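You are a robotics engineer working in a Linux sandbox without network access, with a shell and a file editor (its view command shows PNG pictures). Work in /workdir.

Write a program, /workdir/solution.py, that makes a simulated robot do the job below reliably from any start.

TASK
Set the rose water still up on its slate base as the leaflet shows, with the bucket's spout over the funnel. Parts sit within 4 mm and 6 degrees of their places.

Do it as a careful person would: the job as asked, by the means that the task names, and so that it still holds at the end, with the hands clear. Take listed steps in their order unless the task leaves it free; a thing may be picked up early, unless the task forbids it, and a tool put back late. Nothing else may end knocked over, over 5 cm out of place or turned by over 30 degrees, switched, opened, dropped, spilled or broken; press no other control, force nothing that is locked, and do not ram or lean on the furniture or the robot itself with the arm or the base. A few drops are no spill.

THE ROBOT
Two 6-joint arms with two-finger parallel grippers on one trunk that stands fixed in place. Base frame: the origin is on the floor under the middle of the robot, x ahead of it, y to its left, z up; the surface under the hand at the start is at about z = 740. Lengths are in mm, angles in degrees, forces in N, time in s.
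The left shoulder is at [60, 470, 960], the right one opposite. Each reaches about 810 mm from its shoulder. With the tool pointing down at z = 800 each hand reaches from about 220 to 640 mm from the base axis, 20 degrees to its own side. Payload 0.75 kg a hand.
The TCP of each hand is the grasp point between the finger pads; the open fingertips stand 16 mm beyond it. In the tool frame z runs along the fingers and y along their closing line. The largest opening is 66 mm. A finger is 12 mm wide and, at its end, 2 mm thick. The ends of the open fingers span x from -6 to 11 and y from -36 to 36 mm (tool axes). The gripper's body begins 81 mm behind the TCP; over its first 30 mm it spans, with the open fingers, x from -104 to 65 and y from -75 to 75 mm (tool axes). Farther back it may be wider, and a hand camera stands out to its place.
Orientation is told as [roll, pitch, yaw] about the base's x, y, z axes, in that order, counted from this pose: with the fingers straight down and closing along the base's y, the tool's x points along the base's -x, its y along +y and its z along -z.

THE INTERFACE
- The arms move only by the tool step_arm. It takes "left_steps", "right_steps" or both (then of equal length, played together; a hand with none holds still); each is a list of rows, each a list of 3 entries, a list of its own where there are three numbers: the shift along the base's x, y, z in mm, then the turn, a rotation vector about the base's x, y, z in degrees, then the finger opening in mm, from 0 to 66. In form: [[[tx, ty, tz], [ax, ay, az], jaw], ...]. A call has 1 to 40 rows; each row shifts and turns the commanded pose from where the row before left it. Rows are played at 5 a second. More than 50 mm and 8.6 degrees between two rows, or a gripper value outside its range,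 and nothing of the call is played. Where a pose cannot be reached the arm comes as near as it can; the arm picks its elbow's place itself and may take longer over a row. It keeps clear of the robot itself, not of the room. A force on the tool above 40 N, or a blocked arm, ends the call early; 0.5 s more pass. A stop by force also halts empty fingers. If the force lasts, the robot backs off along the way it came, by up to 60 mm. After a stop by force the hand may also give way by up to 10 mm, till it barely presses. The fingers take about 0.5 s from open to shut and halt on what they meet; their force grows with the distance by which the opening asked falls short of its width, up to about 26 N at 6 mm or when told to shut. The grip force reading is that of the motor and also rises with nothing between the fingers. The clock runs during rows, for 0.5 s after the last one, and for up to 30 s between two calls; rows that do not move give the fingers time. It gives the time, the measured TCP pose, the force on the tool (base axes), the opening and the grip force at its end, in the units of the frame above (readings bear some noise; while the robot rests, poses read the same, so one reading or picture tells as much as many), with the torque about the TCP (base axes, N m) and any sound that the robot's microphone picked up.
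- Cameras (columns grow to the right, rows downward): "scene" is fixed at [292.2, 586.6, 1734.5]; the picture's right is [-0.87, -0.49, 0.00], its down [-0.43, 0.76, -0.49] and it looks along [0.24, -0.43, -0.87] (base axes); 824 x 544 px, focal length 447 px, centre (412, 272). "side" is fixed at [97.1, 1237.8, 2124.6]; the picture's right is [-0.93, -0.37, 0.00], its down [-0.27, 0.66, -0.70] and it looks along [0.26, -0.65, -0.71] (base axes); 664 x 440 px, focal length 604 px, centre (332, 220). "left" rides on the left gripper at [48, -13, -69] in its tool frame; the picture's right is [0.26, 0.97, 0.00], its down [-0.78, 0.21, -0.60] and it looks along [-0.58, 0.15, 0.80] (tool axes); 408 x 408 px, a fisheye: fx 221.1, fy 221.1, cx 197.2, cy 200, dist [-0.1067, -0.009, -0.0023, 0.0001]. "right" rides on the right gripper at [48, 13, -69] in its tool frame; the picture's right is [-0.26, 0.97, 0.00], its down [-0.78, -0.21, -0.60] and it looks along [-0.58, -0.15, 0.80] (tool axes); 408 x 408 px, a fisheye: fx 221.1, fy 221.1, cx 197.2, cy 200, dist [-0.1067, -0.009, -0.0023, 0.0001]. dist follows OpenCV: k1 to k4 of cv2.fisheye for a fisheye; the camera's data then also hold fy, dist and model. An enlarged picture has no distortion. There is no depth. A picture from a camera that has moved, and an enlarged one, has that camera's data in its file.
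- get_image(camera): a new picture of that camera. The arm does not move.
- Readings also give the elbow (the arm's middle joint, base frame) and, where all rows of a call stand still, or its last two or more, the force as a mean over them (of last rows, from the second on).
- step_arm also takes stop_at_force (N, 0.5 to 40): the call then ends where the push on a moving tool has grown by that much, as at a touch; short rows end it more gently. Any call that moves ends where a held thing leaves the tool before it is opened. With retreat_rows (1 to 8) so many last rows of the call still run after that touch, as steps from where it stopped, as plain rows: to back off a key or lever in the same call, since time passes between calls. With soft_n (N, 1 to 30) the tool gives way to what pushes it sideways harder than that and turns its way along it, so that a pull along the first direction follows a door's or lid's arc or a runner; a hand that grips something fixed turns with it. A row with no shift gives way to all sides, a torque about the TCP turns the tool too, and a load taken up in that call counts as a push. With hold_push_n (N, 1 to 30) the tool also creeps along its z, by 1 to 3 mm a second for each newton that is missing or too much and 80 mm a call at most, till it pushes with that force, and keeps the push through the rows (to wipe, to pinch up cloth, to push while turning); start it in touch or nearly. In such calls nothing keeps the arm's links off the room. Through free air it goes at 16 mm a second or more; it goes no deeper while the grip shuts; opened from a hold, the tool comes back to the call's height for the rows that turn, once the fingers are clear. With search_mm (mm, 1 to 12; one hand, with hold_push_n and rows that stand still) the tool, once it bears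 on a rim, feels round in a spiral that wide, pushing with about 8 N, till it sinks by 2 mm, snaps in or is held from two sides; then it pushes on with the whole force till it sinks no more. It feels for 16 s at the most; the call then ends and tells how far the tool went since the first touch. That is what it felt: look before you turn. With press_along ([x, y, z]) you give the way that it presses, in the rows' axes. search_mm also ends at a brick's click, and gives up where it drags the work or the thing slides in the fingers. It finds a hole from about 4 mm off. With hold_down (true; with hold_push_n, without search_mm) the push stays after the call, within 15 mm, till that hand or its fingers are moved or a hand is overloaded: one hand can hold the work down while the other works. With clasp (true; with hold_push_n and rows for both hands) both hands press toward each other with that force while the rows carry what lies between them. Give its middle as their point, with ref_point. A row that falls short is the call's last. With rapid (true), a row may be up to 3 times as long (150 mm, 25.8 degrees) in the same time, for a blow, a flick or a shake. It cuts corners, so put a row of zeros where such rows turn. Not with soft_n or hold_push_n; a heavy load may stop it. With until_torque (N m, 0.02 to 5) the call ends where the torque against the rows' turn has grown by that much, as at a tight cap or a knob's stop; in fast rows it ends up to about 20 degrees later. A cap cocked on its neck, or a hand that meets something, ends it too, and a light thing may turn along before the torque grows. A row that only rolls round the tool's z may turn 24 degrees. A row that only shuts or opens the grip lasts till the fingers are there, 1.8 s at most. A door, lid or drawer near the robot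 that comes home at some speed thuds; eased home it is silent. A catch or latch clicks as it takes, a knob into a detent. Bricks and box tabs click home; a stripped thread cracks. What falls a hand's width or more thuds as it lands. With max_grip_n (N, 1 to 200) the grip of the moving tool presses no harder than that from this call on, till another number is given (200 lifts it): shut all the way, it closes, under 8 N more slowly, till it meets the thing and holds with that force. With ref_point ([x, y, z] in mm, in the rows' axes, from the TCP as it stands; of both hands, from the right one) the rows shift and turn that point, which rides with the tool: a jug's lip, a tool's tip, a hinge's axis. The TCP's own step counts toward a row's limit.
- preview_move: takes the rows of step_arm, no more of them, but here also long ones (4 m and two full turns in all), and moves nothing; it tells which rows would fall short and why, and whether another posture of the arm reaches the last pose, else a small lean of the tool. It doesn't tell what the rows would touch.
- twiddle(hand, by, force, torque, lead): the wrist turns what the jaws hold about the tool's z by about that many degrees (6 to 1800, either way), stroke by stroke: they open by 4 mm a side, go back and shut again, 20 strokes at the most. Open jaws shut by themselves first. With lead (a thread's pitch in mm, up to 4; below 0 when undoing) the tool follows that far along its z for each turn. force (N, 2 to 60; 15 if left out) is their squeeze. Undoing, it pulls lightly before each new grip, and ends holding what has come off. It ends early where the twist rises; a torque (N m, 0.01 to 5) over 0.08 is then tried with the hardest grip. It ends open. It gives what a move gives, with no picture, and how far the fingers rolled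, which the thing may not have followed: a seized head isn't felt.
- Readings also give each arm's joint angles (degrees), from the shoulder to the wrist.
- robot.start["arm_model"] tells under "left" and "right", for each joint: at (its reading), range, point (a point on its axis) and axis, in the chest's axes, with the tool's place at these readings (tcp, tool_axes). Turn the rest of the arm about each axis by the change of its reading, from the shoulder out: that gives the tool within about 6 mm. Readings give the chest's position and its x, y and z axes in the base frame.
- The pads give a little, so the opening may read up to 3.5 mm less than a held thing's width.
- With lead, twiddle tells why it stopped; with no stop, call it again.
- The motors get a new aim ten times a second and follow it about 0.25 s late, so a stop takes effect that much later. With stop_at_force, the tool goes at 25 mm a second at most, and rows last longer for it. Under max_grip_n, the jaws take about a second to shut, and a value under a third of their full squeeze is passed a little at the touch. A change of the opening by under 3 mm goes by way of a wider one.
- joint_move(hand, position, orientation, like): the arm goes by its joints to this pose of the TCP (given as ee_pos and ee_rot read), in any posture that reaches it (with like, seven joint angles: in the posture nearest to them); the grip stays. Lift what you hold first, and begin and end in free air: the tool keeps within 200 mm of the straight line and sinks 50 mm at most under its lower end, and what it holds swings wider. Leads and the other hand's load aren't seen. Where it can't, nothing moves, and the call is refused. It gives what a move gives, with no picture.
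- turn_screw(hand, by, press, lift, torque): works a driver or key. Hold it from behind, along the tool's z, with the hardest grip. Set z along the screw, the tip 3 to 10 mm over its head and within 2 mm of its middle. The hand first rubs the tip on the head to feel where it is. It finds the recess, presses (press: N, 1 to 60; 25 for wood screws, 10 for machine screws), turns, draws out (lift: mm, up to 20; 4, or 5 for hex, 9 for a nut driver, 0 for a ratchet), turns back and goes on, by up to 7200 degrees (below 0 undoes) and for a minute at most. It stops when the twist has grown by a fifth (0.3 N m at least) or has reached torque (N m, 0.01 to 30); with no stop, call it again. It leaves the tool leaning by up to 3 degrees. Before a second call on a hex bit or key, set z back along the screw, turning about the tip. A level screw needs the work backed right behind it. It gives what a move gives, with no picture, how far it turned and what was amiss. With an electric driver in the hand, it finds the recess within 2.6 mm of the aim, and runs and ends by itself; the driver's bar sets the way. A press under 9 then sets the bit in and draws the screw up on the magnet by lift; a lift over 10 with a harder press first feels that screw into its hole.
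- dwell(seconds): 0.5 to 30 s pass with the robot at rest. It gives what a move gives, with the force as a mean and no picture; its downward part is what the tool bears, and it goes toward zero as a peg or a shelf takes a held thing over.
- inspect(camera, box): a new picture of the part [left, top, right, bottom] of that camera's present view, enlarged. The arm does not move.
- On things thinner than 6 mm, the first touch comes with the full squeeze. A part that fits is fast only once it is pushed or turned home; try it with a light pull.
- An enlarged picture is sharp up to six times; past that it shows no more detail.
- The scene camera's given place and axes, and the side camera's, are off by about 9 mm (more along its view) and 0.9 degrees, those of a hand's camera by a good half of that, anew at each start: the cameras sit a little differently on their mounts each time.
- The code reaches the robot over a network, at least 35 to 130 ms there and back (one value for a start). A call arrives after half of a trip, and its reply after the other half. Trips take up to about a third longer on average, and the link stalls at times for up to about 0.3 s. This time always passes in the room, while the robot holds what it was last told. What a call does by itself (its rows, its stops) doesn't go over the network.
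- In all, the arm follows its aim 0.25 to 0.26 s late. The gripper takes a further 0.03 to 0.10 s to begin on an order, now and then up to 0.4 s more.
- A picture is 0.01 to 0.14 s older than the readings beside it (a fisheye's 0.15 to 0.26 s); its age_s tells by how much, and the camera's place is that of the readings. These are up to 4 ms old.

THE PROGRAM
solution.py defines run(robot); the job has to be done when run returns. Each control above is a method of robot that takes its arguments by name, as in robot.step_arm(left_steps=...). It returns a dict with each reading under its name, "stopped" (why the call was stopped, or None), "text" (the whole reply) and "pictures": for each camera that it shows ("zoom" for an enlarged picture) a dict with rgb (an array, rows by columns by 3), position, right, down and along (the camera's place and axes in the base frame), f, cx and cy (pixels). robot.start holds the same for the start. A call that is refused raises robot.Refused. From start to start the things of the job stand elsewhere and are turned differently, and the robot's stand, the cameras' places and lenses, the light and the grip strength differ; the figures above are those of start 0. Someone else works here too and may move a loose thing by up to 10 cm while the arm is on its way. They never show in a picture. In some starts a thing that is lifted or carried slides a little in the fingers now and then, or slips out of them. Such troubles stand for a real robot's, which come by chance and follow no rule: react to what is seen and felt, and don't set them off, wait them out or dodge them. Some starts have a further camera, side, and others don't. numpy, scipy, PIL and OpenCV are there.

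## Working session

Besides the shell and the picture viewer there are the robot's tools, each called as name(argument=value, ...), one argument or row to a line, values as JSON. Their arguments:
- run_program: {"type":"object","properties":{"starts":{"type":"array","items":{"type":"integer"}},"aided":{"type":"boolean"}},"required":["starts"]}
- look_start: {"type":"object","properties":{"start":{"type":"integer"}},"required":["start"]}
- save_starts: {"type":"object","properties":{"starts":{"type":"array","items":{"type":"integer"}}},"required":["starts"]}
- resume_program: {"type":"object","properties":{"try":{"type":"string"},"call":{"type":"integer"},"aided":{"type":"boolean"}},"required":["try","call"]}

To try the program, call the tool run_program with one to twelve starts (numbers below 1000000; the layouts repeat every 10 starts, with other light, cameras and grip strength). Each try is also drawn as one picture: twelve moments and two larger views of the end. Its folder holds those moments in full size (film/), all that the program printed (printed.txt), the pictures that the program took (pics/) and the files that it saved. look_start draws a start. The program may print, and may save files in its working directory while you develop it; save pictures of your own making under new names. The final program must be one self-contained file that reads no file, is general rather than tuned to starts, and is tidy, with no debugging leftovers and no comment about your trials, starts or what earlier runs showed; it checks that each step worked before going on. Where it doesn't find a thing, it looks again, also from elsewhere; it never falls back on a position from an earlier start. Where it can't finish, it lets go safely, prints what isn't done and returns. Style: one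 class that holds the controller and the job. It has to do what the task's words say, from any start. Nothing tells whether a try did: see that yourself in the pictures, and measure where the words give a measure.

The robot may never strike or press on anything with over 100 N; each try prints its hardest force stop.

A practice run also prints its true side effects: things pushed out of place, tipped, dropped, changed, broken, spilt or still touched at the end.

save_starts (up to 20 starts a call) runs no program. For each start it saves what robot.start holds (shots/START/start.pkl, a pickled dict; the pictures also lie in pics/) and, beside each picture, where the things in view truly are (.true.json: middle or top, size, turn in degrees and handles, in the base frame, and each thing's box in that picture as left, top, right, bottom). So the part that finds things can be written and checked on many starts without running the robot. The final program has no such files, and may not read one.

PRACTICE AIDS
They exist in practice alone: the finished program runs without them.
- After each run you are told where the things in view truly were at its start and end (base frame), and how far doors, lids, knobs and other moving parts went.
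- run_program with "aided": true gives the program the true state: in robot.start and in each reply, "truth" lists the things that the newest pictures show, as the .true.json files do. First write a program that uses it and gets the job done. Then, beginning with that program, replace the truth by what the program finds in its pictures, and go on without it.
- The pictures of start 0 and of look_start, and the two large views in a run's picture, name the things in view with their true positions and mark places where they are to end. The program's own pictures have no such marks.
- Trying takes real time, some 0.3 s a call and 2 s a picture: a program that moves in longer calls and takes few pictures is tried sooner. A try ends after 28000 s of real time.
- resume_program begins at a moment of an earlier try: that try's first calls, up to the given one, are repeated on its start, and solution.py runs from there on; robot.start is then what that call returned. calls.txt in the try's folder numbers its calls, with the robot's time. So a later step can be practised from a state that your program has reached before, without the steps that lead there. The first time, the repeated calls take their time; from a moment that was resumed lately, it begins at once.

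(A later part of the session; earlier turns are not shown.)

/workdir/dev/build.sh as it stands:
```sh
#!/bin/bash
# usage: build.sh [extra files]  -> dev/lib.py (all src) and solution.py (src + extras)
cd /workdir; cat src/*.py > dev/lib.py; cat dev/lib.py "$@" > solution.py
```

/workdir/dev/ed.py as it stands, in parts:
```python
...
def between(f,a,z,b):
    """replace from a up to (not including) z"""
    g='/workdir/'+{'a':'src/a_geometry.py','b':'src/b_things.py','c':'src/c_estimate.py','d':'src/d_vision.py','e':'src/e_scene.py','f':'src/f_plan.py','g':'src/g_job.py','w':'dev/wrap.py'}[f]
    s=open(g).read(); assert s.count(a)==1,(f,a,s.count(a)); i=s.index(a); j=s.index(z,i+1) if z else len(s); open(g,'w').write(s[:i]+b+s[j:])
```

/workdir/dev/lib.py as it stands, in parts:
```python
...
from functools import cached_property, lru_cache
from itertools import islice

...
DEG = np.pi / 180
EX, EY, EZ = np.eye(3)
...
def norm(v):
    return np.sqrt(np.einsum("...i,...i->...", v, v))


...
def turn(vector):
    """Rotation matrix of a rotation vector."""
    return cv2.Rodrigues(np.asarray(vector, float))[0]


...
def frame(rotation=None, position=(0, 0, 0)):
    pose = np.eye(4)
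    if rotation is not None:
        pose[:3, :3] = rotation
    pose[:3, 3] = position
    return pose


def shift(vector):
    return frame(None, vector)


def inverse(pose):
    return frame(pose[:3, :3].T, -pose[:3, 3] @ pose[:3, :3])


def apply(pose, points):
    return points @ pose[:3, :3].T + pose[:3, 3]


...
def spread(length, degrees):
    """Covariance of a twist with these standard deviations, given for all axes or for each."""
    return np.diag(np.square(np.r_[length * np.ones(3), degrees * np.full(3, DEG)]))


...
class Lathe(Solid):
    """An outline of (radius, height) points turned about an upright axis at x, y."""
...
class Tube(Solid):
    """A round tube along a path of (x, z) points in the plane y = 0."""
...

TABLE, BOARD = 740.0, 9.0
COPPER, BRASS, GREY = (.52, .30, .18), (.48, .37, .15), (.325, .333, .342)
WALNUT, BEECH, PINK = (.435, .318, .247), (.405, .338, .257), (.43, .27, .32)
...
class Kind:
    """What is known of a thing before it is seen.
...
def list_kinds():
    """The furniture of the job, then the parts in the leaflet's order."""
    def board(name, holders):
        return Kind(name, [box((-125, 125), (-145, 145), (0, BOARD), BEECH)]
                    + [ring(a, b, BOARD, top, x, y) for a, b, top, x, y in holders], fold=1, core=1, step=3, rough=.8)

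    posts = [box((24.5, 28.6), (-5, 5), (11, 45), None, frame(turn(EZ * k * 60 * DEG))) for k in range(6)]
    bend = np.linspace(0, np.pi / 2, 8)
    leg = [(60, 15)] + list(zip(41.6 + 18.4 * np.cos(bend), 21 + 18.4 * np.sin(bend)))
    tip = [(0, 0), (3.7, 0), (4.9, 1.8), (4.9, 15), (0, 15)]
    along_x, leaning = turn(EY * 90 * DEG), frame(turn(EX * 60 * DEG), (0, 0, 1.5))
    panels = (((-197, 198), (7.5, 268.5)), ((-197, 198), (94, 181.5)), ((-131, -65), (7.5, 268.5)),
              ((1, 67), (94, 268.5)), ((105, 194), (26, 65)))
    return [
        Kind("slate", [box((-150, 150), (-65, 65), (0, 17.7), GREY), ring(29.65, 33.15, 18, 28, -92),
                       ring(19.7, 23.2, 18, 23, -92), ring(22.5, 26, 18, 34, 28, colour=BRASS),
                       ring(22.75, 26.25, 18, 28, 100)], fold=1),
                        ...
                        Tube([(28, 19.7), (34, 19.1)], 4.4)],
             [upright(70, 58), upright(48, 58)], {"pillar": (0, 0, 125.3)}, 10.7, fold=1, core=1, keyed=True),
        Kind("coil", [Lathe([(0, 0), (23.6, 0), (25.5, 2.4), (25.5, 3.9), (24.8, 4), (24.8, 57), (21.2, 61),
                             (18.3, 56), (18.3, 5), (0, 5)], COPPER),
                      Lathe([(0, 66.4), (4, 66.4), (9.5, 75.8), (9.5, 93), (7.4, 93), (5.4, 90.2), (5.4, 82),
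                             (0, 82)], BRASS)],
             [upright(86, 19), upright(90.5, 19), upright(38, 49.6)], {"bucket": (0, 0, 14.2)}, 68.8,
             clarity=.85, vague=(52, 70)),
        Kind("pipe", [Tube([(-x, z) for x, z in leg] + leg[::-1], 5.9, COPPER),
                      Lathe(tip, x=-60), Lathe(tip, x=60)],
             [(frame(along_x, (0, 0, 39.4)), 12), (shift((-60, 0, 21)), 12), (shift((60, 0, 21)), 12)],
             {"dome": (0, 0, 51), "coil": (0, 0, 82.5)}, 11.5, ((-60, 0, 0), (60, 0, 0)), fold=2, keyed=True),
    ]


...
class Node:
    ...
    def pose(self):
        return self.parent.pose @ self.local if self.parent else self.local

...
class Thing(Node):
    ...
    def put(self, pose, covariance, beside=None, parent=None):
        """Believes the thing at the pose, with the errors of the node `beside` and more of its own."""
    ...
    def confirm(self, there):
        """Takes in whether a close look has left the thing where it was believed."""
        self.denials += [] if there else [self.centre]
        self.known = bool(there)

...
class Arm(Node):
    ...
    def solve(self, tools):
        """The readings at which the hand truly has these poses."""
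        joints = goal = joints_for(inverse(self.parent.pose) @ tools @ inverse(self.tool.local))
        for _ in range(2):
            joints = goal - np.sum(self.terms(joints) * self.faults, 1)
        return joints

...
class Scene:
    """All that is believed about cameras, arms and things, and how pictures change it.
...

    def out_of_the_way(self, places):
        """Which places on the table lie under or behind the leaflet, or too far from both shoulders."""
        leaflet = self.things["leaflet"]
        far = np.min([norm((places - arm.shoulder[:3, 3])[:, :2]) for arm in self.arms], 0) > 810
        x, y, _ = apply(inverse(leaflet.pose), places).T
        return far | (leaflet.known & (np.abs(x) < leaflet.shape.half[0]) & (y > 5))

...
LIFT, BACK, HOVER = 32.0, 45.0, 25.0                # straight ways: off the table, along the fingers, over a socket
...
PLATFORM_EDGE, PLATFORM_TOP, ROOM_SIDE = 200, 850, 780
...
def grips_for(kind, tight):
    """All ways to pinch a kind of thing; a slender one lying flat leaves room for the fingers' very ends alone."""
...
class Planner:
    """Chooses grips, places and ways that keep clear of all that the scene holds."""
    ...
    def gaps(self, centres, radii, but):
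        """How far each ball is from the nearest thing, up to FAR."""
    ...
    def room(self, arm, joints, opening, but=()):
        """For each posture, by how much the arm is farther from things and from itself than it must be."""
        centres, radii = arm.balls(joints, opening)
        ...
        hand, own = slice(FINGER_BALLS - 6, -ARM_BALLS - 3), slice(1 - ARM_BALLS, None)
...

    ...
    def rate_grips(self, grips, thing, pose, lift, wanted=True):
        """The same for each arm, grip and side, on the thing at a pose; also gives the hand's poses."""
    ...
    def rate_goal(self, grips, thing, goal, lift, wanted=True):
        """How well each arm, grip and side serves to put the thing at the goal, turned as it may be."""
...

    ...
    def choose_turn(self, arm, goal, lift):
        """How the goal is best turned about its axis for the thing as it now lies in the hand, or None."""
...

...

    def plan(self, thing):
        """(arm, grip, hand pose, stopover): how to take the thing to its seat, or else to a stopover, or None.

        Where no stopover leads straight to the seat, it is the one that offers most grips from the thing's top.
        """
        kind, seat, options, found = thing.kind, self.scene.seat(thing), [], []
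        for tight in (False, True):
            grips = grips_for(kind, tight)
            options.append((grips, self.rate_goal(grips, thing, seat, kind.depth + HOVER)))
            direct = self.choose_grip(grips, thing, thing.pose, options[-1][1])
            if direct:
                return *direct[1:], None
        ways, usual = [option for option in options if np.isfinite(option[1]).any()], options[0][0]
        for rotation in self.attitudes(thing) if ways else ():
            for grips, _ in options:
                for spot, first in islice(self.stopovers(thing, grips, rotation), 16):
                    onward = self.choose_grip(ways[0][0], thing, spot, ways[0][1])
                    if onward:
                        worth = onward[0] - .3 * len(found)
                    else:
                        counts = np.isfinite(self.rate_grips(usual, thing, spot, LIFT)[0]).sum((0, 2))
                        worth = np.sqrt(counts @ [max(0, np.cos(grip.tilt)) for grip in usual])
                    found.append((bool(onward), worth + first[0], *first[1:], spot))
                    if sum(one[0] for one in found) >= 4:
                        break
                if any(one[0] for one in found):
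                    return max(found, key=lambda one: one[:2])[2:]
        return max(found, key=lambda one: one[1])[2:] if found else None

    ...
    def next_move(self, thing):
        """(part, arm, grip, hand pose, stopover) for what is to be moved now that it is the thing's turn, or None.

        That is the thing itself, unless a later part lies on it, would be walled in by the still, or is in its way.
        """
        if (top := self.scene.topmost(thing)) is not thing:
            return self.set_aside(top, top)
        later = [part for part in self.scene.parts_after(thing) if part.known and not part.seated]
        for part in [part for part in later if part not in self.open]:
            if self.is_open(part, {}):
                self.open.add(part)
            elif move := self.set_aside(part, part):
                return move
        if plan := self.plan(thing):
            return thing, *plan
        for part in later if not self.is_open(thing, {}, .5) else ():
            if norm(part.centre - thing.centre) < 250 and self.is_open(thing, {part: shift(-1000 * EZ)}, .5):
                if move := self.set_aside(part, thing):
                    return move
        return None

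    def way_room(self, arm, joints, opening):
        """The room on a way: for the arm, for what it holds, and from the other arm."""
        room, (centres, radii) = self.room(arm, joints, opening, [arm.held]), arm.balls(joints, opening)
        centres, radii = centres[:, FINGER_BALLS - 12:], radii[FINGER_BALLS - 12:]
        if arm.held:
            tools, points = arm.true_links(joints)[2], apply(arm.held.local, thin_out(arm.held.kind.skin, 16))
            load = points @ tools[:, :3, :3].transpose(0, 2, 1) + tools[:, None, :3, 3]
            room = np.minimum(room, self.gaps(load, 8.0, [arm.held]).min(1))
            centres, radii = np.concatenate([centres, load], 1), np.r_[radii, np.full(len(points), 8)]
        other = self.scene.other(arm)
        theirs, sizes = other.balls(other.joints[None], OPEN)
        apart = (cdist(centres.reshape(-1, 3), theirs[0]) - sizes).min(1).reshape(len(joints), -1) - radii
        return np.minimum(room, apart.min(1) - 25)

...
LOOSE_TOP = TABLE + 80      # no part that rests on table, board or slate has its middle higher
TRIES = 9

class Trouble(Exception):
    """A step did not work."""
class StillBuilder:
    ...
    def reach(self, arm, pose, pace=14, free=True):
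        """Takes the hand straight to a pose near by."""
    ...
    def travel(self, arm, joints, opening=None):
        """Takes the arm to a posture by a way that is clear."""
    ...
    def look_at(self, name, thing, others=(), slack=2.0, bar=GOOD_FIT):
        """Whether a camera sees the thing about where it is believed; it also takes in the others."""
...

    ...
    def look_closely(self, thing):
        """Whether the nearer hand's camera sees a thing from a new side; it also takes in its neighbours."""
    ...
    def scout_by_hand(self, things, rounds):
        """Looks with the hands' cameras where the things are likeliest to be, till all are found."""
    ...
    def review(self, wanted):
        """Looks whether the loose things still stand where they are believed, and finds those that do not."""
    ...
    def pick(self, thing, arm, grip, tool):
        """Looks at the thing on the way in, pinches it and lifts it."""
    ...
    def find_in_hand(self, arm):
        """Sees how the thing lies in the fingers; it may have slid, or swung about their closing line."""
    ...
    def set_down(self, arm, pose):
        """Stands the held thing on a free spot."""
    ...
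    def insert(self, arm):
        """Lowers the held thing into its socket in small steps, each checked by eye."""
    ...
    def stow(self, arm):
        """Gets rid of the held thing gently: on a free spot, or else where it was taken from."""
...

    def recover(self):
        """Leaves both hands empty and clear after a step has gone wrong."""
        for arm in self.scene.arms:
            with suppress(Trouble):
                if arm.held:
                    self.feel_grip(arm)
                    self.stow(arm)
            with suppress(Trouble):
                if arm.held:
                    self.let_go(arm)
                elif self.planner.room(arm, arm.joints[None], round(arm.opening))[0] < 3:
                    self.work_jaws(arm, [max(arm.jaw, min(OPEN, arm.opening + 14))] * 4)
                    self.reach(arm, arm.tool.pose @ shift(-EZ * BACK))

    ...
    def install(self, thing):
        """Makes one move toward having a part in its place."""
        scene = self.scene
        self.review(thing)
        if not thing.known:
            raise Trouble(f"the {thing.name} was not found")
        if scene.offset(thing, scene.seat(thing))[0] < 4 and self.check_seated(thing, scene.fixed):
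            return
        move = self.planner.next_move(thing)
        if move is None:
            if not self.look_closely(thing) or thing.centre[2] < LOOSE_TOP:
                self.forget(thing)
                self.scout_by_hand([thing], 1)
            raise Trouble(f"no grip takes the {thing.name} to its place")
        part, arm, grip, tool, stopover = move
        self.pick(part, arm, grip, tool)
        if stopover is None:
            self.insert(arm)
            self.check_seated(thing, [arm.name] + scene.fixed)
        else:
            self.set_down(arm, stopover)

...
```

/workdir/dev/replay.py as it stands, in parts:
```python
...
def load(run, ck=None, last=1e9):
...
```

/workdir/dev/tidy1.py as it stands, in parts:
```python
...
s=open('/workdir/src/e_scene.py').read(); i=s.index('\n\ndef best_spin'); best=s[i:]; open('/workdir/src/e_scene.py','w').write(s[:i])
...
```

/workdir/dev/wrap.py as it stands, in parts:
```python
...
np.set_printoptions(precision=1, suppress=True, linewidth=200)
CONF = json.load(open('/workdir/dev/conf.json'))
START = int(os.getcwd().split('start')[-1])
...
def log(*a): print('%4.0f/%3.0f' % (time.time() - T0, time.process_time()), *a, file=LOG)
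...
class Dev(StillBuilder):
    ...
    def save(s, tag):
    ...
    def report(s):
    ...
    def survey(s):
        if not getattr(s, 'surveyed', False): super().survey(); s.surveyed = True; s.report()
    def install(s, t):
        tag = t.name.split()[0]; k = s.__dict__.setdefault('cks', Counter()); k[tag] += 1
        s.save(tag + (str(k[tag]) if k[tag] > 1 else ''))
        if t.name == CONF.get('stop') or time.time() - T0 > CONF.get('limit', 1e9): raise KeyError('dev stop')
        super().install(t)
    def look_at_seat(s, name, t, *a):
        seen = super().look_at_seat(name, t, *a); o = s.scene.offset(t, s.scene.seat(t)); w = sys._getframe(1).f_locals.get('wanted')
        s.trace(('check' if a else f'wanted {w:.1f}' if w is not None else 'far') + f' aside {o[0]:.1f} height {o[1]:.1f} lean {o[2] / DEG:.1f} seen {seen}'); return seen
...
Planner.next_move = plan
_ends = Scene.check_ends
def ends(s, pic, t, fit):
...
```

```bash
cd /workdir; cat > /tmp/e3.py <<'E'
import sys; sys.path.insert(0,'/workdir/dev'); from ed import *
sub('a','from itertools import islice','from itertools import islice, product')
sub('b','''TABLE, BOARD = 740.0, 9.0
''','''TABLE, BOARD, PIPE_HALF, PIPE_ARCH = 740.0, 9.0, 60.0, 39.4
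''')
sub('e','''    def out_of_the_way(self, places):''','''    def remoteness(self, places):
        """How far places are from the nearer shoulder, as seen from above."""
        return np.min([norm((places - arm.shoulder[:3, 3])[..., :2]) for arm in self.arms], 0)

    def out_of_the_way(self, places):''')
sub('e','''        far = np.min([norm((places - arm.shoulder[:3, 3])[:, :2]) for arm in self.arms], 0) > 810
''','')
sub('e','''        return far | (leaflet''','''        return (self.remoteness(places) > 820) | (leaflet''')
sub('f','''    def plan(self, thing):
        """(arm, grip, hand pose, stopover): how to take the thing to its seat, or else to a stopover, or None.

        Where no stopover leads straight to the seat, it is the one that offers most grips from the thing's top.
        """
        kind, seat, options, found = thing.kind, self.scene.seat(thing), [], []
        for tight in (False, True):
            grips = grips_for(kind, tight)
            options.append((grips, self.rate_goal(grips, thing, seat, kind.depth + HOVER)))''','''    def plan(self, thing, goal):
        """(arm, grip, hand pose, stopover): how to take the thing to the goal, or else to a stopover, or None.

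        Where no stopover leads straight to the goal, it is the one that offers most grips from the thing's top.
        """
        options, found = [], []
        for tight in (False, True):
            grips = grips_for(thing.kind, tight)
            options.append((grips, self.rate_goal(grips, thing, goal, thing.kind.depth + HOVER)))''')
sub('f','''        if plan := self.plan(thing):''','''        if plan := self.plan(thing, self.scene.seat(thing)):''')
sub('f','''    def way_room(self, arm''','''    def hooks(self, thing, pipe):
        """Poses of the pipe, leaning aside, with a leg just behind a thing; each with its worth and its free pull."""
        scene, points = self.scene, apply(thing.pose, thing.kind.skin)
        for yaw, roll in product(np.arange(-90, 91, 10) * DEG, np.array([-50, -38, 38, 50]) * DEG):
            along, across, up = (points @ turn(EZ * yaw)).T
            corner = (along.max() + 10, across.min() - 9 if roll > 0 else across.max() + 9,
                      up.min() + 8 + PIPE_ARCH * np.cos(roll))
            hook = frame(turn(EZ * yaw)) @ frame(turn(EX * roll), corner) @ shift((-PIPE_HALF, 0, -PIPE_ARCH))
            swept = np.maximum(np.vstack([points, apply(hook, pipe.kind.skin)]), (0, -ROOM_SIDE, up.min() + 6))
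            pulls = np.outer(range(0, -101, -10), hook[:3, 0])
            free = self.gaps(swept + pulls[:, None], 3.0, [thing, pipe]).min(1) > 0
            pull = pulls[np.cumprod(free)[1:].sum()]
            gain = scene.remoteness(thing.centre) - scene.remoteness(thing.centre + pull)
            if gain > 20:
                ease = self.rate_grips(grips_for(pipe.kind, True), pipe, hook, LIFT)[0].max()
                yield ease + .2 * gain + 15 * abs(roll), hook, pull

    def haul(self, thing, pipe):
        """(hook, pull, arm, grip, hand pose, stopover): how to draw a far thing nearer with the pipe; or None."""
        hooks = sorted((one for one in self.hooks(thing, pipe) if np.isfinite(one[0])), key=lambda one: -one[0])
        hauls = [(hook, pull, *plan) for _, hook, pull in hooks[:4] if (plan := self.plan(pipe, hook))]
        return min(hauls, key=lambda haul: haul[-1] is not None, default=None)

    def way_room(self, arm''')
sub('g','''    def recover(self):''','''    def rake(self, arm, thing, hook, pull):
        """Lowers the held pipe behind a thing, draws the thing nearer with it, and lifts it off again."""
        pipe, was, top = arm.held, thing.centre, np.ptp(apply(thing.pose, thing.kind.skin)[:, 2]) + 8
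        spin = self.planner.choose_turn(arm, hook, top)
        if spin is None:
            raise Trouble(f"the pipe does not reach behind the {thing.name} as it lies in the hand")
        self.travel(arm, arm.solve((shift(EZ * top) @ hook @ spin @ inverse(pipe.local))[None])[0])
        for height in (top, 8, 0):
            self.find_in_hand(arm)
            self.look_at(arm.name, thing, slack=3)
            hook, was = shift(thing.centre - was) @ hook, thing.centre
            self.reach(arm, shift(EZ * height) @ hook @ spin @ inverse(pipe.local), 8)
        for step in (.5 * pull, pull, .93 * pull, .93 * pull + EZ * top):
            self.reach(arm, shift(step) @ hook @ spin @ inverse(pipe.local), 8, False)
        thing.put(shift(.9 * pull) @ thing.pose, spread((10, 10, 1), 3))
        thing.confirm(self.look_at(arm.name, thing, slack=4))

    def draw_near(self, thing):
        """Makes one move toward having a part that is too far for the hands within their reach."""
        pipe = self.scene.things["pipe"]
        haul = self.planner.haul(thing, pipe) if pipe.known and pipe is not thing else None
        if haul is None:
            raise Trouble(f"the {thing.name} is out of reach")
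        hook, pull, arm, grip, tool, stopover = haul
        self.pick(pipe, arm, grip, tool)
        if stopover is None:
            self.rake(arm, thing, hook, pull)
            self.stow(arm)
        else:
            self.set_down(arm, stopover)

    def recover(self):''')
sub('g','''                self.scout_by_hand([thing], 1)
''','''                self.scout_by_hand([thing], 1)
            if thing.known and scene.remoteness(thing.centre) > SURE_REACH:
                return self.draw_near(thing)
''')
sub('g','''TRIES = 9''','''SURE_REACH = 725            # from a shoulder, for the lowest part
TRIES = 9''')
sub('w','''_ends = Scene.check_ends''','''_haul = Planner.haul
def haul(s, t, p):
    r = _haul(s, t, p); Dev.planned = p.pose.copy(); log('haul', t.name, t.centre, r and (r[0][:3, 3], r[0][:3, 0], r[0][:3, 2], r[1], r[2].name, None if r[5] is None else r[5][:3, 3])); return r
Planner.haul = haul
_ends = Scene.check_ends''')
E
python /tmp/e3.py; sed -i 's/leg = \[(60, 15)\] + list(zip(41.6 + 18.4 \* np.cos(bend), 21 + 18.4 \* np.sin(bend)))/leg = [(PIPE_HALF, 15)] + list(zip(PIPE_HALF - 18.4 * (1 - np.cos(bend)), PIPE_ARCH - 18.4 * (1 - np.sin(bend))))/' src/b_things.py
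python - <<'E'
import sys; sys.path.insert(0,'/workdir/dev'); from ed import *
between('b','        Kind("pipe"','    ]\n','''        Kind("pipe", [Tube([(-x, z) for x, z in leg] + leg[::-1], 5.9, COPPER)] + [Lathe(tip, x=x) for x in ends],
             [(frame(along_x, (0, 0, PIPE_ARCH)), 12)] + [(shift((x, 0, 21)), 12) for x in ends],
             {"dome": (0, 0, 51), "coil": (0, 0, 82.5)}, 11.5, [(x, 0, 0) for x in ends], fold=2, keyed=True),
''')
sub('b','    bend = np.linspace(0, np.pi / 2, 8)','    bend, ends = np.linspace(0, np.pi / 2, 8), (-PIPE_HALF, PIPE_HALF)')
E
tail -8 src/b_things.py; dev/build.sh dev/wrap.py; awk 'length>120' dev/lib.py
cat > dev/t_haul.py <<'E'
from replay import *
import time
for run in ('027_start174','025_start144'):
    m,b,r=load(run,'burner4'); s=b.scene; t=s.things['burner']; p=s.things['pipe']; print(t.known,t.centre,p.centre)
    t0=time.time()
    for w,h,pull in b.planner.hooks(t,p):
        if np.isfinite(w): print('%.1f yaw %.0f roll %.0f'%(w,np.degrees(np.arctan2(h[1,0],h[0,0])),np.degrees(np.arcsin(h[2,1]))),pull)
    print(time.time()-t0); t0=time.time()
    r=b.planner.haul(t,p); print(time.time()-t0, r and (r[1],r[2].name,r[3].site[:3,3],np.degrees(r[3].tilt),r[5]))
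E
cd dev; export OMP_NUM_THREADS=1 OPENBLAS_NUM_THREADS=1; python t_haul.py
```

```text
                      Lathe([(0, 66.4), (4, 66.4), (9.5, 75.8), (9.5, 93), (7.4, 93), (5.4, 90.2), (5.4, 82),
                             (0, 82)], BRASS)],
             [upright(86, 19), upright(90.5, 19), upright(38, 49.6)], {"bucket": (0, 0, 14.2)}, 68.8,
             clarity=.85, vague=(52, 70)),
        Kind("pipe", [Tube([(-x, z) for x, z in leg] + leg[::-1], 5.9, COPPER)] + [Lathe(tip, x=x) for x in ends],
             [(frame(along_x, (0, 0, PIPE_ARCH)), 12)] + [(shift((x, 0, 21)), 12) for x in ends],
             {"dome": (0, 0, 51), "coil": (0, 0, 82.5)}, 11.5, [(x, 0, 0) for x in ends], fold=2, keyed=True),
    ]
True [698.8 -37.1 752. ] [ 401.6 -108.   762.9]
20.0 yaw -80 roll 38 [-17.4  98.5  -0. ]
16.0 yaw -80 roll 50 [-17.4  98.5  -0. ]
21.1 yaw -70 roll -50 [-30.8  84.6  -0. ]
19.3 yaw -70 roll -38 [-34.2  94.   -0. ]
23.0 yaw -70 roll 50 [-27.4  75.2  -0. ]
21.9 yaw -60 roll -50 [-40.   69.3  -0. ]
18.0 yaw -60 roll -38 [-40.   69.3  -0. ]
24.1 yaw -60 roll 38 [-45.   77.9  -0. ]
24.9 yaw -60 roll 50 [-40.   69.3  -0. ]
27.0 yaw -50 roll -50 [-64.3  76.6  -0. ]
23.2 yaw -50 roll -38 [-64.3  76.6  -0. ]
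27.4 yaw -50 roll 38 [-64.3  76.6  -0. ]
30.0 yaw -50 roll 50 [-64.3  76.6  -0. ]
17.8 yaw -40 roll -38 [-53.6  45.   -0. ]
20.2 yaw -30 roll -50 [-43.3  25.   -0. ]
16.5 yaw -30 roll -38 [-43.3  25.   -0. ]
17.6 yaw -20 roll -38 [-37.6  13.7  -0. ]
21.4 yaw -10 roll -50 [-29.5   5.2  -0. ]
17.8 yaw -10 roll -38 [-29.5   5.2  -0. ]
22.8 yaw 0 roll 38 [-30.  -0.  -0.]
25.8 yaw 0 roll 50 [-30.  -0.  -0.]
23.4 yaw 10 roll 38 [-29.5  -5.2  -0. ]
26.6 yaw 10 roll 50 [-29.5  -5.2  -0. ]
25.4 yaw 20 roll -50 [-28.2 -10.3  -0. ]
21.6 yaw 20 roll -38 [-28.2 -10.3  -0. ]
25.2 yaw 20 roll 38 [-37.6 -13.7  -0. ]
26.2 yaw 20 roll 50 [-28.2 -10.3  -0. ]
25.6 yaw 30 roll -50 [-26. -15.  -0.]
22.2 yaw 30 roll -38 [-26. -15.  -0.]
26.6 yaw 30 roll 38 [-43.3 -25.   -0. ]
27.6 yaw 30 roll 50 [-34.6 -20.   -0. ]
29.8 yaw 40 roll -50 [-38.3 -32.1  -0. ]
26.8 yaw 40 roll -38 [-38.3 -32.1  -0. ]
30.0 yaw 40 roll 38 [-53.6 -45.   -0. ]
31.9 yaw 40 roll 50 [-46.  -38.6  -0. ]
33.9 yaw 50 roll -50 [-45.  -53.6  -0. ]
31.0 yaw 50 roll -38 [-45.  -53.6  -0. ]
34.8 yaw 50 roll 38 [-64.3 -76.6  -0. ]
36.7 yaw 50 roll 50 [-57.9 -68.9  -0. ]
38.8 yaw 60 roll -50 [-50.  -86.6  -0. ]
35.6 yaw 60 roll -38 [-50.  -86.6  -0. ]
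33.5 yaw 60 roll 38 [-50.  -86.6  -0. ]
37.0 yaw 60 roll 50 [-50.  -86.6  -0. ]
36.5 yaw 70 roll -50 [-34.2 -94.   -0. ]
33.6 yaw 70 roll -38 [-34.2 -94.   -0. ]
31.2 yaw 70 roll 38 [-34.2 -94.   -0. ]
34.8 yaw 70 roll 50 [-34.2 -94.   -0. ]
33.8 yaw 80 roll -50 [-17.4 -98.5  -0. ]
31.0 yaw 80 roll -38 [-17.4 -98.5  -0. ]
28.2 yaw 80 roll 38 [-17.4 -98.5  -0. ]
31.7 yaw 80 roll 50 [-17.4 -98.5  -0. ]
29.9 yaw 90 roll -50 [ -0. -90.  -0.]
27.3 yaw 90 roll -38 [ -0. -90.  -0.]
22.3 yaw 90 roll 38 [ -0. -90.  -0.]
27.3 yaw 90 roll 50 [ -0. -90.  -0.]
9.145855188369751
19.924246549606323 (array([-50. , -86.6,  -0. ]), 'right', array([ 0. ,  0. , 39.4]), np.float64(135.0), None)
True [740.5 -69.1 752. ] [ 403.4 -105.8  763.1]
21.9 yaw -40 roll 38 [-76.6  64.3  -0. ]
24.4 yaw -40 roll 50 [-76.6  64.3  -0. ]
23.6 yaw -30 roll 38 [-69.3  40.   -0. ]
26.6 yaw -30 roll 50 [-69.3  40.   -0. ]
23.6 yaw -20 roll -50 [-75.2  27.4  -0. ]
25.6 yaw -20 roll 38 [-65.8  23.9  -0. ]
28.0 yaw -20 roll 50 [-65.8  23.9  -0. ]
27.9 yaw -10 roll -50 [-68.9  12.2  -0. ]
24.6 yaw -10 roll -38 [-68.9  12.2  -0. ]
25.8 yaw -10 roll 38 [-59.1  10.4  -0. ]
28.8 yaw -10 roll 50 [-59.1  10.4  -0. ]
28.3 yaw 0 roll -50 [-60.  -0.  -0.]
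24.9 yaw 0 roll -38 [-60.  -0.  -0.]
28.6 yaw 0 roll 38 [-70.  -0.  -0.]
31.8 yaw 0 roll 50 [-70.  -0.  -0.]
29.6 yaw 10 roll -50 [-59.1 -10.4  -0. ]
25.8 yaw 10 roll -38 [-59.1 -10.4  -0. ]
29.5 yaw 10 roll 38 [-68.9 -12.2  -0. ]
32.4 yaw 10 roll 50 [-68.9 -12.2  -0. ]
32.7 yaw 20 roll -50 [-65.8 -23.9  -0. ]
28.6 yaw 20 roll -38 [-65.8 -23.9  -0. ]
30.3 yaw 20 roll 38 [-75.2 -27.4  -0. ]
34.5 yaw 20 roll 50 [-75.2 -27.4  -0. ]
34.6 yaw 30 roll -50 [-69.3 -40.   -0. ]
30.9 yaw 30 roll -38 [-69.3 -40.   -0. ]
32.8 yaw 30 roll 38 [-77.9 -45.   -0. ]
36.6 yaw 30 roll 50 [-77.9 -45.   -0. ]
38.5 yaw 40 roll -50 [-76.6 -64.3  -0. ]
34.4 yaw 40 roll -38 [-76.6 -64.3  -0. ]
34.5 yaw 40 roll 38 [-76.6 -64.3  -0. ]
38.6 yaw 40 roll 50 [-76.6 -64.3  -0. ]
37.9 yaw 50 roll -50 [-64.3 -76.6  -0. ]
35.0 yaw 50 roll -38 [-64.3 -76.6  -0. ]
33.4 yaw 50 roll 38 [-64.3 -76.6  -0. ]
37.1 yaw 50 roll 50 [-64.3 -76.6  -0. ]
37.0 yaw 60 roll -50 [-50.  -86.6  -0. ]
34.0 yaw 60 roll -38 [-50.  -86.6  -0. ]
31.8 yaw 60 roll 38 [-50.  -86.6  -0. ]
35.3 yaw 60 roll 50 [-50.  -86.6  -0. ]
34.6 yaw 70 roll -50 [-34.2 -94.   -0. ]
31.7 yaw 70 roll -38 [-34.2 -94.   -0. ]
23.3 yaw 70 roll 38 [-20.5 -56.4  -0. ]
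26.9 yaw 70 roll 50 [-20.5 -56.4  -0. ]
27.1 yaw 80 roll -50 [-10.4 -59.1  -0. ]
24.5 yaw 80 roll -38 [-10.4 -59.1  -0. ]
24.4 yaw 80 roll 38 [-17.4 -98.5  -0. ]
29.2 yaw 80 roll 50 [-17.4 -98.5  -0. ]
27.9 yaw 90 roll -50 [  -0. -100.   -0.]
25.3 yaw 90 roll -38 [  -0. -100.   -0.]
8.309435367584229
21.74724769592285 (array([-76.6, -64.3,  -0. ]), 'right', array([-60.,   0.,  21.]), np.float64(55.0), None)
```

```bash
cd /workdir; cat > /tmp/e4.py <<'E'
import sys; sys.path.insert(0,'/workdir/dev'); from ed import *
sub('f','np.array([-50, -38, 38, 50]) * DEG','(-50 * DEG, 50 * DEG)')
sub('f','''                ease = self.rate_grips(grips_for(pipe.kind, True), pipe, hook, LIFT)[0].max()
                yield ease + .2 * gain + 15 * abs(roll), hook, pull
''','''                yield self.rate_grips(grips_for(pipe.kind, True), pipe, hook, LIFT)[0].max() + .2 * gain, hook, pull
''')
sub('g','''        for step in (.5 * pull, pull, .93 * pull, .93 * pull + EZ * top):
''','''        way = arm.solve(np.array([shift(share * pull) @ arm.tool.pose for share in np.linspace(.1, 1, 10)]))
        pull = pull * np.cumprod(self.planner.room(arm, way, arm.grip.width, [pipe, thing]) > -2).mean()
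        for step in (.5 * pull, pull, .93 * pull, .93 * pull + EZ * top):
''')
E
python /tmp/e4.py; dev/build.sh dev/wrap.py; awk 'length>120' dev/lib.py; echo '{"limit":3600,"stop":"stand"}' > dev/conf.json
```

```text
(no output)
```

run_program(
  starts=[144,174],
)

```text
start 144: the program ran to its end; ended at 166 s after 104 calls; force stops 0; side effects: none; picture: runs/029_start144/film.png
truly, at the start (base frame, mm): slate still base middle [510.0, -70.0, 757.0], turned -90.0 degrees; spirit burner middle [663.0, -89.0, 752.0], turned -23.0 degrees; brass wick holder middle [428.0, 112.0, 753.0], turned -100.0 degrees; black pot stand middle [331.0, 305.0, 774.0], turned -36.0 degrees; copper pot middle [504.0, 261.0, 788.0], turned 27.0 degrees; sieve plate middle [383.0, 60.0, 753.0], turned -9.0 degrees; copper column middle [493.0, 365.0, 785.0], turned 81.0 degrees; rose petal basket middle [376.0, 459.0, 769.0], turned -95.0 degrees; onion dome middle [617.0, 267.0, 780.0], turned -41.0 degrees; rose water bottle middle [453.0, -265.0, 795.0], turned -62.0 degrees; drip funnel middle [471.0, -381.0, 770.0], turned -116.0 degrees; wooden pillar middle [624.0, -596.0, 764.0], turned -1.0 degrees; cooling bucket middle [712.0, -288.0, 764.0], turned 70.0 degrees; cooling coil middle [349.0, -34.0, 786.0], turned 91.0 degrees; arched steam pipe middle [406.0, -108.0, 764.0], turned -98.0 degrees; boiler parts board middle [490.0, 245.0, 748.0], turned -90.0 degrees
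truly, at the end (base frame, mm): slate still base middle [510.0, -70.0, 757.0], turned -90.0 degrees; spirit burner middle [510.0, 22.0, 770.0], turned 7.0 degrees; brass wick holder middle [510.0, 22.0, 784.0], turned -97.0 degrees; black pot stand middle [331.0, 305.0, 774.0], turned -36.0 degrees; copper pot middle [504.0, 261.0, 788.0], turned 27.0 degrees; sieve plate middle [383.0, 60.0, 753.0], turned -9.0 degrees; copper column middle [493.0, 365.0, 785.0], turned 81.0 degrees; rose petal basket middle [376.0, 459.0, 769.0], turned -95.0 degrees; onion dome middle [617.0, 267.0, 780.0], turned -41.0 degrees; rose water bottle middle [453.0, -265.0, 795.0], turned -62.0 degrees; drip funnel middle [471.0, -381.0, 770.0], turned -116.0 degrees; wooden pillar middle [624.0, -596.0, 764.0], turned -1.0 degrees; cooling bucket middle [712.0, -288.0, 764.0], turned 70.0 degrees; cooling coil middle [349.0, -34.0, 786.0], turned 91.0 degrees; arched steam pipe middle [406.0, -108.0, 764.0], turned -98.0 degrees; boiler parts board middle [490.0, 245.0, 748.0], turned -90.0 degrees
survey 64s cpu 16 []
Traceback (most recent call last):
  File "solution.py", line 2312, in run
    self.assemble()
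    ~~~~~~~~~~~~~^^
  File "solution.py", line 2299, in assemble
    self.install(todo[0])
    ~~~~~~~~~~~~^^^^^^^^^
  File "solution.py", line 2418, in install
    if t.name == CONF.get('stop') or time.time() - T0 > CONF.get('limit', 1e9): raise KeyError('dev stop')
                                                                                ^^^^^^^^^^^^^^^^^^^^^^^^^^
KeyError: 'dev stop'
end 124s cpu 25 calls 104 seated 2

start 174: the program ran to its end; ended at 169 s after 111 calls; force stops 0; side effects: none; picture: runs/029_start174/film.png
truly, at the start (base frame, mm): slate still base middle [510.0, -70.0, 757.0], turned -90.0 degrees; spirit burner middle [663.0, -89.0, 752.0], turned -23.0 degrees; brass wick holder middle [428.0, 112.0, 753.0], turned -100.0 degrees; black pot stand middle [331.0, 305.0, 774.0], turned -36.0 degrees; copper pot middle [504.0, 261.0, 788.0], turned 27.0 degrees; sieve plate middle [383.0, 60.0, 753.0], turned -9.0 degrees; copper column middle [493.0, 365.0, 785.0], turned 81.0 degrees; rose petal basket middle [375.0, 459.0, 769.0], turned -95.0 degrees; onion dome middle [617.0, 267.0, 780.0], turned -41.0 degrees; rose water bottle middle [453.0, -265.0, 795.0], turned -62.0 degrees; drip funnel middle [471.0, -381.0, 770.0], turned -116.0 degrees; wooden pillar middle [624.0, -596.0, 764.0], turned -1.0 degrees; cooling bucket middle [712.0, -288.0, 764.0], turned 70.0 degrees; cooling coil middle [349.0, -34.0, 786.0], turned 91.0 degrees; arched steam pipe middle [406.0, -108.0, 764.0], turned -98.0 degrees; cooler parts board middle [490.0, -385.0, 752.0], turned -90.0 degrees
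truly, at the end (base frame, mm): slate still base middle [510.0, -70.0, 757.0], turned -90.0 degrees; spirit burner middle [511.0, 22.0, 770.0], turned 23.0 degrees; brass wick holder middle [511.0, 22.0, 784.0], turned -96.0 degrees; black pot stand middle [331.0, 305.0, 774.0], turned -36.0 degrees; copper pot middle [504.0, 261.0, 788.0], turned 27.0 degrees; sieve plate middle [383.0, 60.0, 753.0], turned -9.0 degrees; copper column middle [493.0, 365.0, 785.0], turned 81.0 degrees; rose petal basket middle [375.0, 459.0, 769.0], turned -95.0 degrees; onion dome middle [617.0, 267.0, 780.0], turned -41.0 degrees; rose water bottle middle [453.0, -265.0, 795.0], turned -62.0 degrees; drip funnel middle [471.0, -381.0, 770.0], turned -116.0 degrees; wooden pillar middle [624.0, -596.0, 764.0], turned -1.0 degrees; cooling bucket middle [712.0, -288.0, 764.0], turned 70.0 degrees; cooling coil middle [349.0, -34.0, 786.0], turned 91.0 degrees; arched steam pipe middle [406.0, -108.0, 764.0], turned -98.0 degrees; boiler parts board middle [490.0, 245.0, 748.0], turned -90.0 degrees
survey 65s cpu 20 []
Traceback (most recent call last):
  File "solution.py", line 2312, in run
    self.assemble()
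    ~~~~~~~~~~~~~^^
  File "solution.py", line 2299, in assemble
    self.install(todo[0])
    ~~~~~~~~~~~~^^^^^^^^^
  File "solution.py", line 2418, in install
    if t.name == CONF.get('stop') or time.time() - T0 > CONF.get('limit', 1e9): raise KeyError('dev stop')
                                                                                ^^^^^^^^^^^^^^^^^^^^^^^^^^
KeyError: 'dev stop'
end 129s cpu 29 calls 111 seated 2
```

```bash
cd /workdir; cat > /tmp/e5.py <<'E'
import sys; sys.path.insert(0,'/workdir/dev'); from ed import *
sub('w','''super().survey(); s.surveyed = True; s.report()
''','''super().survey(); s.surveyed = True; s.report()
        for n in CONF.get('force', {}).get(str(START % 10), []):
            t = s.scene.things[n]; was = t.centre; s.save('rake' + n[:4])
            try: s.review(s.scene.things['pipe']); s.look_closely(t); s.draw_near(t)
            except Trouble as e: print(e); s.recover()
            s.review(t); print('raked', n, was, t.centre - was, 'tilt %.0f pipe tilt %.0f' % tuple(np.degrees(np.arccos([t.pose[2, 2], s.scene.things['pipe'].pose[2, 2]]))))
        if CONF.get('stop') == 'survey': raise Trouble('dev stop')
''')
E
python /tmp/e5.py; dev/build.sh dev/wrap.py; echo '{"limit":3600,"stop":"survey","force":{"4":["burner","bucket"],"0":["coil","dome","dome"],"1":["funnel","pillar","basket","basket"],"9":["bottle","pot"],"8":["bucket","coil"]}}' > dev/conf.json
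```

```text
(no output)
```

run_program(
  starts=[144,180,171,179],
)

```text
start 144: the program ran to its end; ended at 347 s after 152 calls; force stops 0; side effects: none; picture: runs/030_start144/film.png
truly, at the start (base frame, mm): slate still base middle [510.0, -70.0, 757.0], turned -90.0 degrees; spirit burner middle [663.0, -89.0, 752.0], turned -23.0 degrees; brass wick holder middle [428.0, 112.0, 753.0], turned -100.0 degrees; black pot stand middle [331.0, 305.0, 774.0], turned -36.0 degrees; copper pot middle [504.0, 261.0, 788.0], turned 27.0 degrees; sieve plate middle [383.0, 60.0, 753.0], turned -9.0 degrees; copper column middle [493.0, 365.0, 785.0], turned 81.0 degrees; rose petal basket middle [376.0, 459.0, 769.0], turned -95.0 degrees; onion dome middle [617.0, 267.0, 780.0], turned -41.0 degrees; rose water bottle middle [453.0, -265.0, 795.0], turned -62.0 degrees; drip funnel middle [471.0, -381.0, 770.0], turned -116.0 degrees; wooden pillar middle [624.0, -596.0, 764.0], turned -1.0 degrees; cooling bucket middle [712.0, -288.0, 764.0], turned 70.0 degrees; cooling coil middle [349.0, -34.0, 786.0], turned 91.0 degrees; arched steam pipe middle [406.0, -108.0, 764.0], turned -98.0 degrees; boiler parts board middle [490.0, 245.0, 748.0], turned -90.0 degrees
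truly, at the end (base frame, mm): slate still base middle [510.0, -70.0, 757.0], turned -90.0 degrees; spirit burner middle [660.0, -94.0, 752.0], turned -21.0 degrees; brass wick holder middle [428.0, 112.0, 753.0], turned -100.0 degrees; black pot stand middle [331.0, 305.0, 774.0], turned -36.0 degrees; copper pot middle [504.0, 261.0, 788.0], turned 27.0 degrees; sieve plate middle [383.0, 60.0, 753.0], turned -9.0 degrees; copper column middle [493.0, 365.0, 785.0], turned 81.0 degrees; rose petal basket middle [376.0, 459.0, 769.0], turned -95.0 degrees; onion dome middle [617.0, 267.0, 780.0], turned -41.0 degrees; rose water bottle middle [453.0, -265.0, 795.0], turned -62.0 degrees; drip funnel middle [471.0, -381.0, 770.0], turned -116.0 degrees; wooden pillar middle [624.0, -596.0, 764.0], turned -1.0 degrees; cooling bucket middle [712.0, -281.0, 761.0], turned 70.0 degrees; cooling coil middle [349.0, -34.0, 786.0], turned 91.0 degrees; arched steam pipe middle [352.0, -158.0, 764.0], turned -90.0 degrees
survey 91s cpu 29 []
raked burner [663.6 -87.2 752.1] [-2.7 -5.3  0. ] tilt 0 pipe tilt 0
raked bucket [ 713.6 -287.7  765. ] [-0.6  5.9 -3.1] tilt 90 pipe tilt 0
dev stop
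Not in place: burner, wick holder, stand, pot, sieve, column, basket, dome, bottle, funnel, pillar, bucket, coil, pipe
end 287s cpu 92 calls 152 seated 0

start 180: the program ran to its end; ended at 596 s after 200 calls; force stops 0; side effects: still pipe on the floor; picture: runs/030_start180/film.png
truly, at the start (base frame, mm): slate still base middle [510.0, -20.0, 757.0], turned -90.0 degrees; spirit burner middle [366.0, 314.0, 761.0], turned 114.0 degrees; brass wick holder middle [391.0, 88.0, 753.0], turned 150.0 degrees; black pot stand middle [506.0, 487.0, 768.0], turned 179.0 degrees; copper pot middle [527.0, 209.0, 788.0], turned -71.0 degrees; sieve plate middle [625.0, 261.0, 760.0], turned -4.0 degrees; copper column middle [446.0, 367.0, 785.0], turned -76.0 degrees; rose petal basket middle [604.0, 353.0, 778.0], turned 134.0 degrees; onion dome middle [635.0, 62.0, 771.0], turned -4.0 degrees; rose water bottle middle [579.0, -359.0, 795.0], turned 155.0 degrees; drip funnel middle [618.0, -244.0, 770.0], turned -120.0 degrees; wooden pillar middle [616.0, -510.0, 808.0], turned -138.0 degrees; cooling bucket middle [498.0, -234.0, 790.0], turned 25.0 degrees; cooling coil middle [678.0, -70.0, 786.0], turned 141.0 degrees; arched steam pipe middle [472.0, -403.0, 773.0], turned 102.0 degrees; boiler parts board middle [471.0, 294.0, 748.0], turned -90.0 degrees
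truly, at the end (base frame, mm): slate still base middle [510.0, -20.0, 757.0], turned -90.0 degrees; spirit burner middle [366.0, 314.0, 761.0], turned 114.0 degrees; brass wick holder middle [391.0, 88.0, 753.0], turned 150.0 degrees; black pot stand middle [506.0, 487.0, 768.0], turned 179.0 degrees; copper pot middle [527.0, 209.0, 788.0], turned -71.0 degrees; sieve plate middle [625.0, 261.0, 760.0], turned -4.0 degrees; copper column middle [446.0, 367.0, 785.0], turned -76.0 degrees; rose petal basket middle [604.0, 353.0, 778.0], turned 134.0 degrees; onion dome middle [635.0, 62.0, 771.0], turned -4.0 degrees; rose water bottle middle [579.0, -359.0, 795.0], turned 155.0 degrees; drip funnel middle [618.0, -244.0, 770.0], turned -120.0 degrees; wooden pillar middle [616.0, -510.0, 808.0], turned -138.0 degrees; cooling bucket middle [498.0, -234.0, 790.0], turned 25.0 degrees; cooling coil middle [627.0, -95.0, 786.0], turned 105.0 degrees; arched steam pipe middle [345.0, 174.0, 6.0], turned 153.0 degrees; cooler parts board middle [490.0, -335.0, 752.0], turned -90.0 degrees
survey 84s cpu 26 []
raked coil [682.5 -81.5 786.6] [-51.2 -27.6   0. ] tilt 0 pipe tilt 0
raked dome [640.1  48.7 771. ] [-0.1  0.1  0. ] tilt 0 pipe tilt 0
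the dome is out of reach
raked dome [640.   48.7 771. ] [-0.1  0.  -0. ] tilt 0 pipe tilt 0
dev stop
Not in place: burner, wick holder, stand, pot, sieve, column, basket, dome, bottle, funnel, pillar, bucket, coil, pipe
end 448s cpu 173 calls 200 seated 0

start 171: the program ran to its end; ended at 510 s after 228 calls; force stops 0; side effects: none; picture: runs/030_start171/film.png
truly, at the start (base frame, mm): slate still base middle [653.0, -107.0, 757.0], turned -6.0 degrees; spirit burner middle [505.0, 17.0, 752.0], turned 65.0 degrees; brass wick holder middle [355.0, 283.0, 762.0], turned 48.0 degrees; black pot stand middle [362.0, 435.0, 768.0], turned 126.0 degrees; copper pot middle [388.0, 2.0, 779.0], turned -19.0 degrees; sieve plate middle [453.0, 230.0, 762.0], turned -90.0 degrees; copper column middle [498.0, 460.0, 766.0], turned -1.0 degrees; rose petal basket middle [622.0, 62.0, 769.0], turned -111.0 degrees; onion dome middle [690.0, 349.0, 764.0], turned 112.0 degrees; rose water bottle middle [410.0, -359.0, 795.0], turned 128.0 degrees; drip funnel middle [703.0, -313.0, 761.0], turned 69.0 degrees; wooden pillar middle [772.0, -396.0, 808.0], turned -139.0 degrees; cooling bucket middle [522.0, -327.0, 790.0], turned -21.0 degrees; cooling coil middle [317.0, -374.0, 786.0], turned 104.0 degrees; arched steam pipe middle [417.0, -492.0, 768.0], turned 129.0 degrees; boiler parts board middle [490.0, 245.0, 748.0], turned -90.0 degrees
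truly, at the end (base frame, mm): slate still base middle [653.0, -107.0, 757.0], turned -6.0 degrees; spirit burner middle [505.0, 17.0, 752.0], turned 65.0 degrees; brass wick holder middle [355.0, 283.0, 762.0], turned 48.0 degrees; black pot stand middle [362.0, 435.0, 768.0], turned 126.0 degrees; copper pot middle [388.0, 2.0, 779.0], turned -19.0 degrees; sieve plate middle [453.0, 230.0, 762.0], turned -90.0 degrees; copper column middle [498.0, 460.0, 766.0], turned -1.0 degrees; rose petal basket middle [499.0, 97.0, 769.0], turned -171.0 degrees; onion dome middle [690.0, 349.0, 764.0], turned 112.0 degrees; rose water bottle middle [410.0, -359.0, 795.0], turned 128.0 degrees; drip funnel middle [710.0, -330.0, 754.0], turned 54.0 degrees; wooden pillar middle [726.0, -411.0, 808.0], turned -174.0 degrees; cooling bucket middle [522.0, -327.0, 790.0], turned -21.0 degrees; cooling coil middle [317.0, -374.0, 786.0], turned 104.0 degrees; arched steam pipe middle [391.0, -156.0, 764.0], turned -179.0 degrees
survey 82s cpu 22 []
raked funnel [ 703.2 -316.3  761.6] [  7.3 -15.6  -7.9] tilt 62 pipe tilt 2
raked pillar [ 772.9 -398.   808.1] [-50.  -18.1   0. ] tilt 0 pipe tilt 0
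raked basket [621.9  59.5 768.9] [-66.3  23.6   0.2] tilt 0 pipe tilt 1
raked basket [555.5  83.1 769. ] [-56.    9.7   0. ] tilt 0 pipe tilt 1
dev stop
Not in place: burner, wick holder, stand, pot, sieve, column, basket, dome, bottle, funnel, pillar, bucket, coil, pipe
end 387s cpu 101 calls 228 seated 0

start 179: the program ran to its end; ended at 248 s after 120 calls; force stops 0; side effects: none; picture: runs/030_start179/film.png
truly, at the start (base frame, mm): slate still base middle [460.0, -20.0, 757.0], turned -90.0 degrees; spirit burner middle [299.0, 0.0, 752.0], turned -125.0 degrees; brass wick holder middle [289.0, 480.0, 753.0], turned 126.0 degrees; black pot stand middle [355.0, 416.0, 777.0], turned -115.0 degrees; copper pot middle [626.0, -25.0, 779.0], turned -74.0 degrees; sieve plate middle [519.0, 433.0, 759.0], turned 156.0 degrees; copper column middle [590.0, 113.0, 776.0], turned -42.0 degrees; rose petal basket middle [534.0, 271.0, 778.0], turned -40.0 degrees; onion dome middle [341.0, 98.0, 771.0], turned 73.0 degrees; rose water bottle middle [638.0, -128.0, 786.0], turned 100.0 degrees; drip funnel middle [291.0, -484.0, 761.0], turned 19.0 degrees; wooden pillar middle [427.0, -514.0, 808.0], turned -14.0 degrees; cooling bucket middle [546.0, -295.0, 790.0], turned 73.0 degrees; cooling coil middle [331.0, -125.0, 786.0], turned -10.0 degrees; arched steam pipe middle [330.0, -335.0, 768.0], turned 19.0 degrees; boiler parts board middle [440.0, 295.0, 748.0], turned -90.0 degrees
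truly, at the end (base frame, mm): slate still base middle [460.0, -20.0, 757.0], turned -90.0 degrees; spirit burner middle [299.0, 0.0, 752.0], turned -125.0 degrees; brass wick holder middle [289.0, 480.0, 753.0], turned 126.0 degrees; black pot stand middle [355.0, 416.0, 777.0], turned -115.0 degrees; copper pot middle [626.0, -25.0, 779.0], turned -74.0 degrees; sieve plate middle [519.0, 433.0, 759.0], turned 156.0 degrees; copper column middle [590.0, 113.0, 776.0], turned -42.0 degrees; rose petal basket middle [534.0, 271.0, 778.0], turned -40.0 degrees; onion dome middle [341.0, 98.0, 771.0], turned 73.0 degrees; rose water bottle middle [636.0, -170.0, 786.0], turned 111.0 degrees; drip funnel middle [291.0, -484.0, 761.0], turned 19.0 degrees; wooden pillar middle [427.0, -514.0, 808.0], turned -14.0 degrees; cooling bucket middle [546.0, -295.0, 790.0], turned 73.0 degrees; cooling coil middle [331.0, -125.0, 786.0], turned -10.0 degrees; arched steam pipe middle [439.0, -292.0, 755.0], turned -146.0 degrees; boiler parts board middle [440.0, 295.0, 748.0], turned -90.0 degrees
survey 81s cpu 21 []
raked bottle [ 644.9 -128.4  786. ] [ -3.4 -40.8   0.1] tilt 0 pipe tilt 0
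the fingers did not close squarely on the pipe
raked pot [630.6 -23.6 779. ] [-0.1  0.3 -0. ] tilt 0 pipe tilt 83
dev stop
Not in place: burner, wick holder, stand, pot, sieve, column, basket, dome, bottle, funnel, pillar, bucket, coil, pipe
end 221s cpu 68 calls 120 seated 0
```

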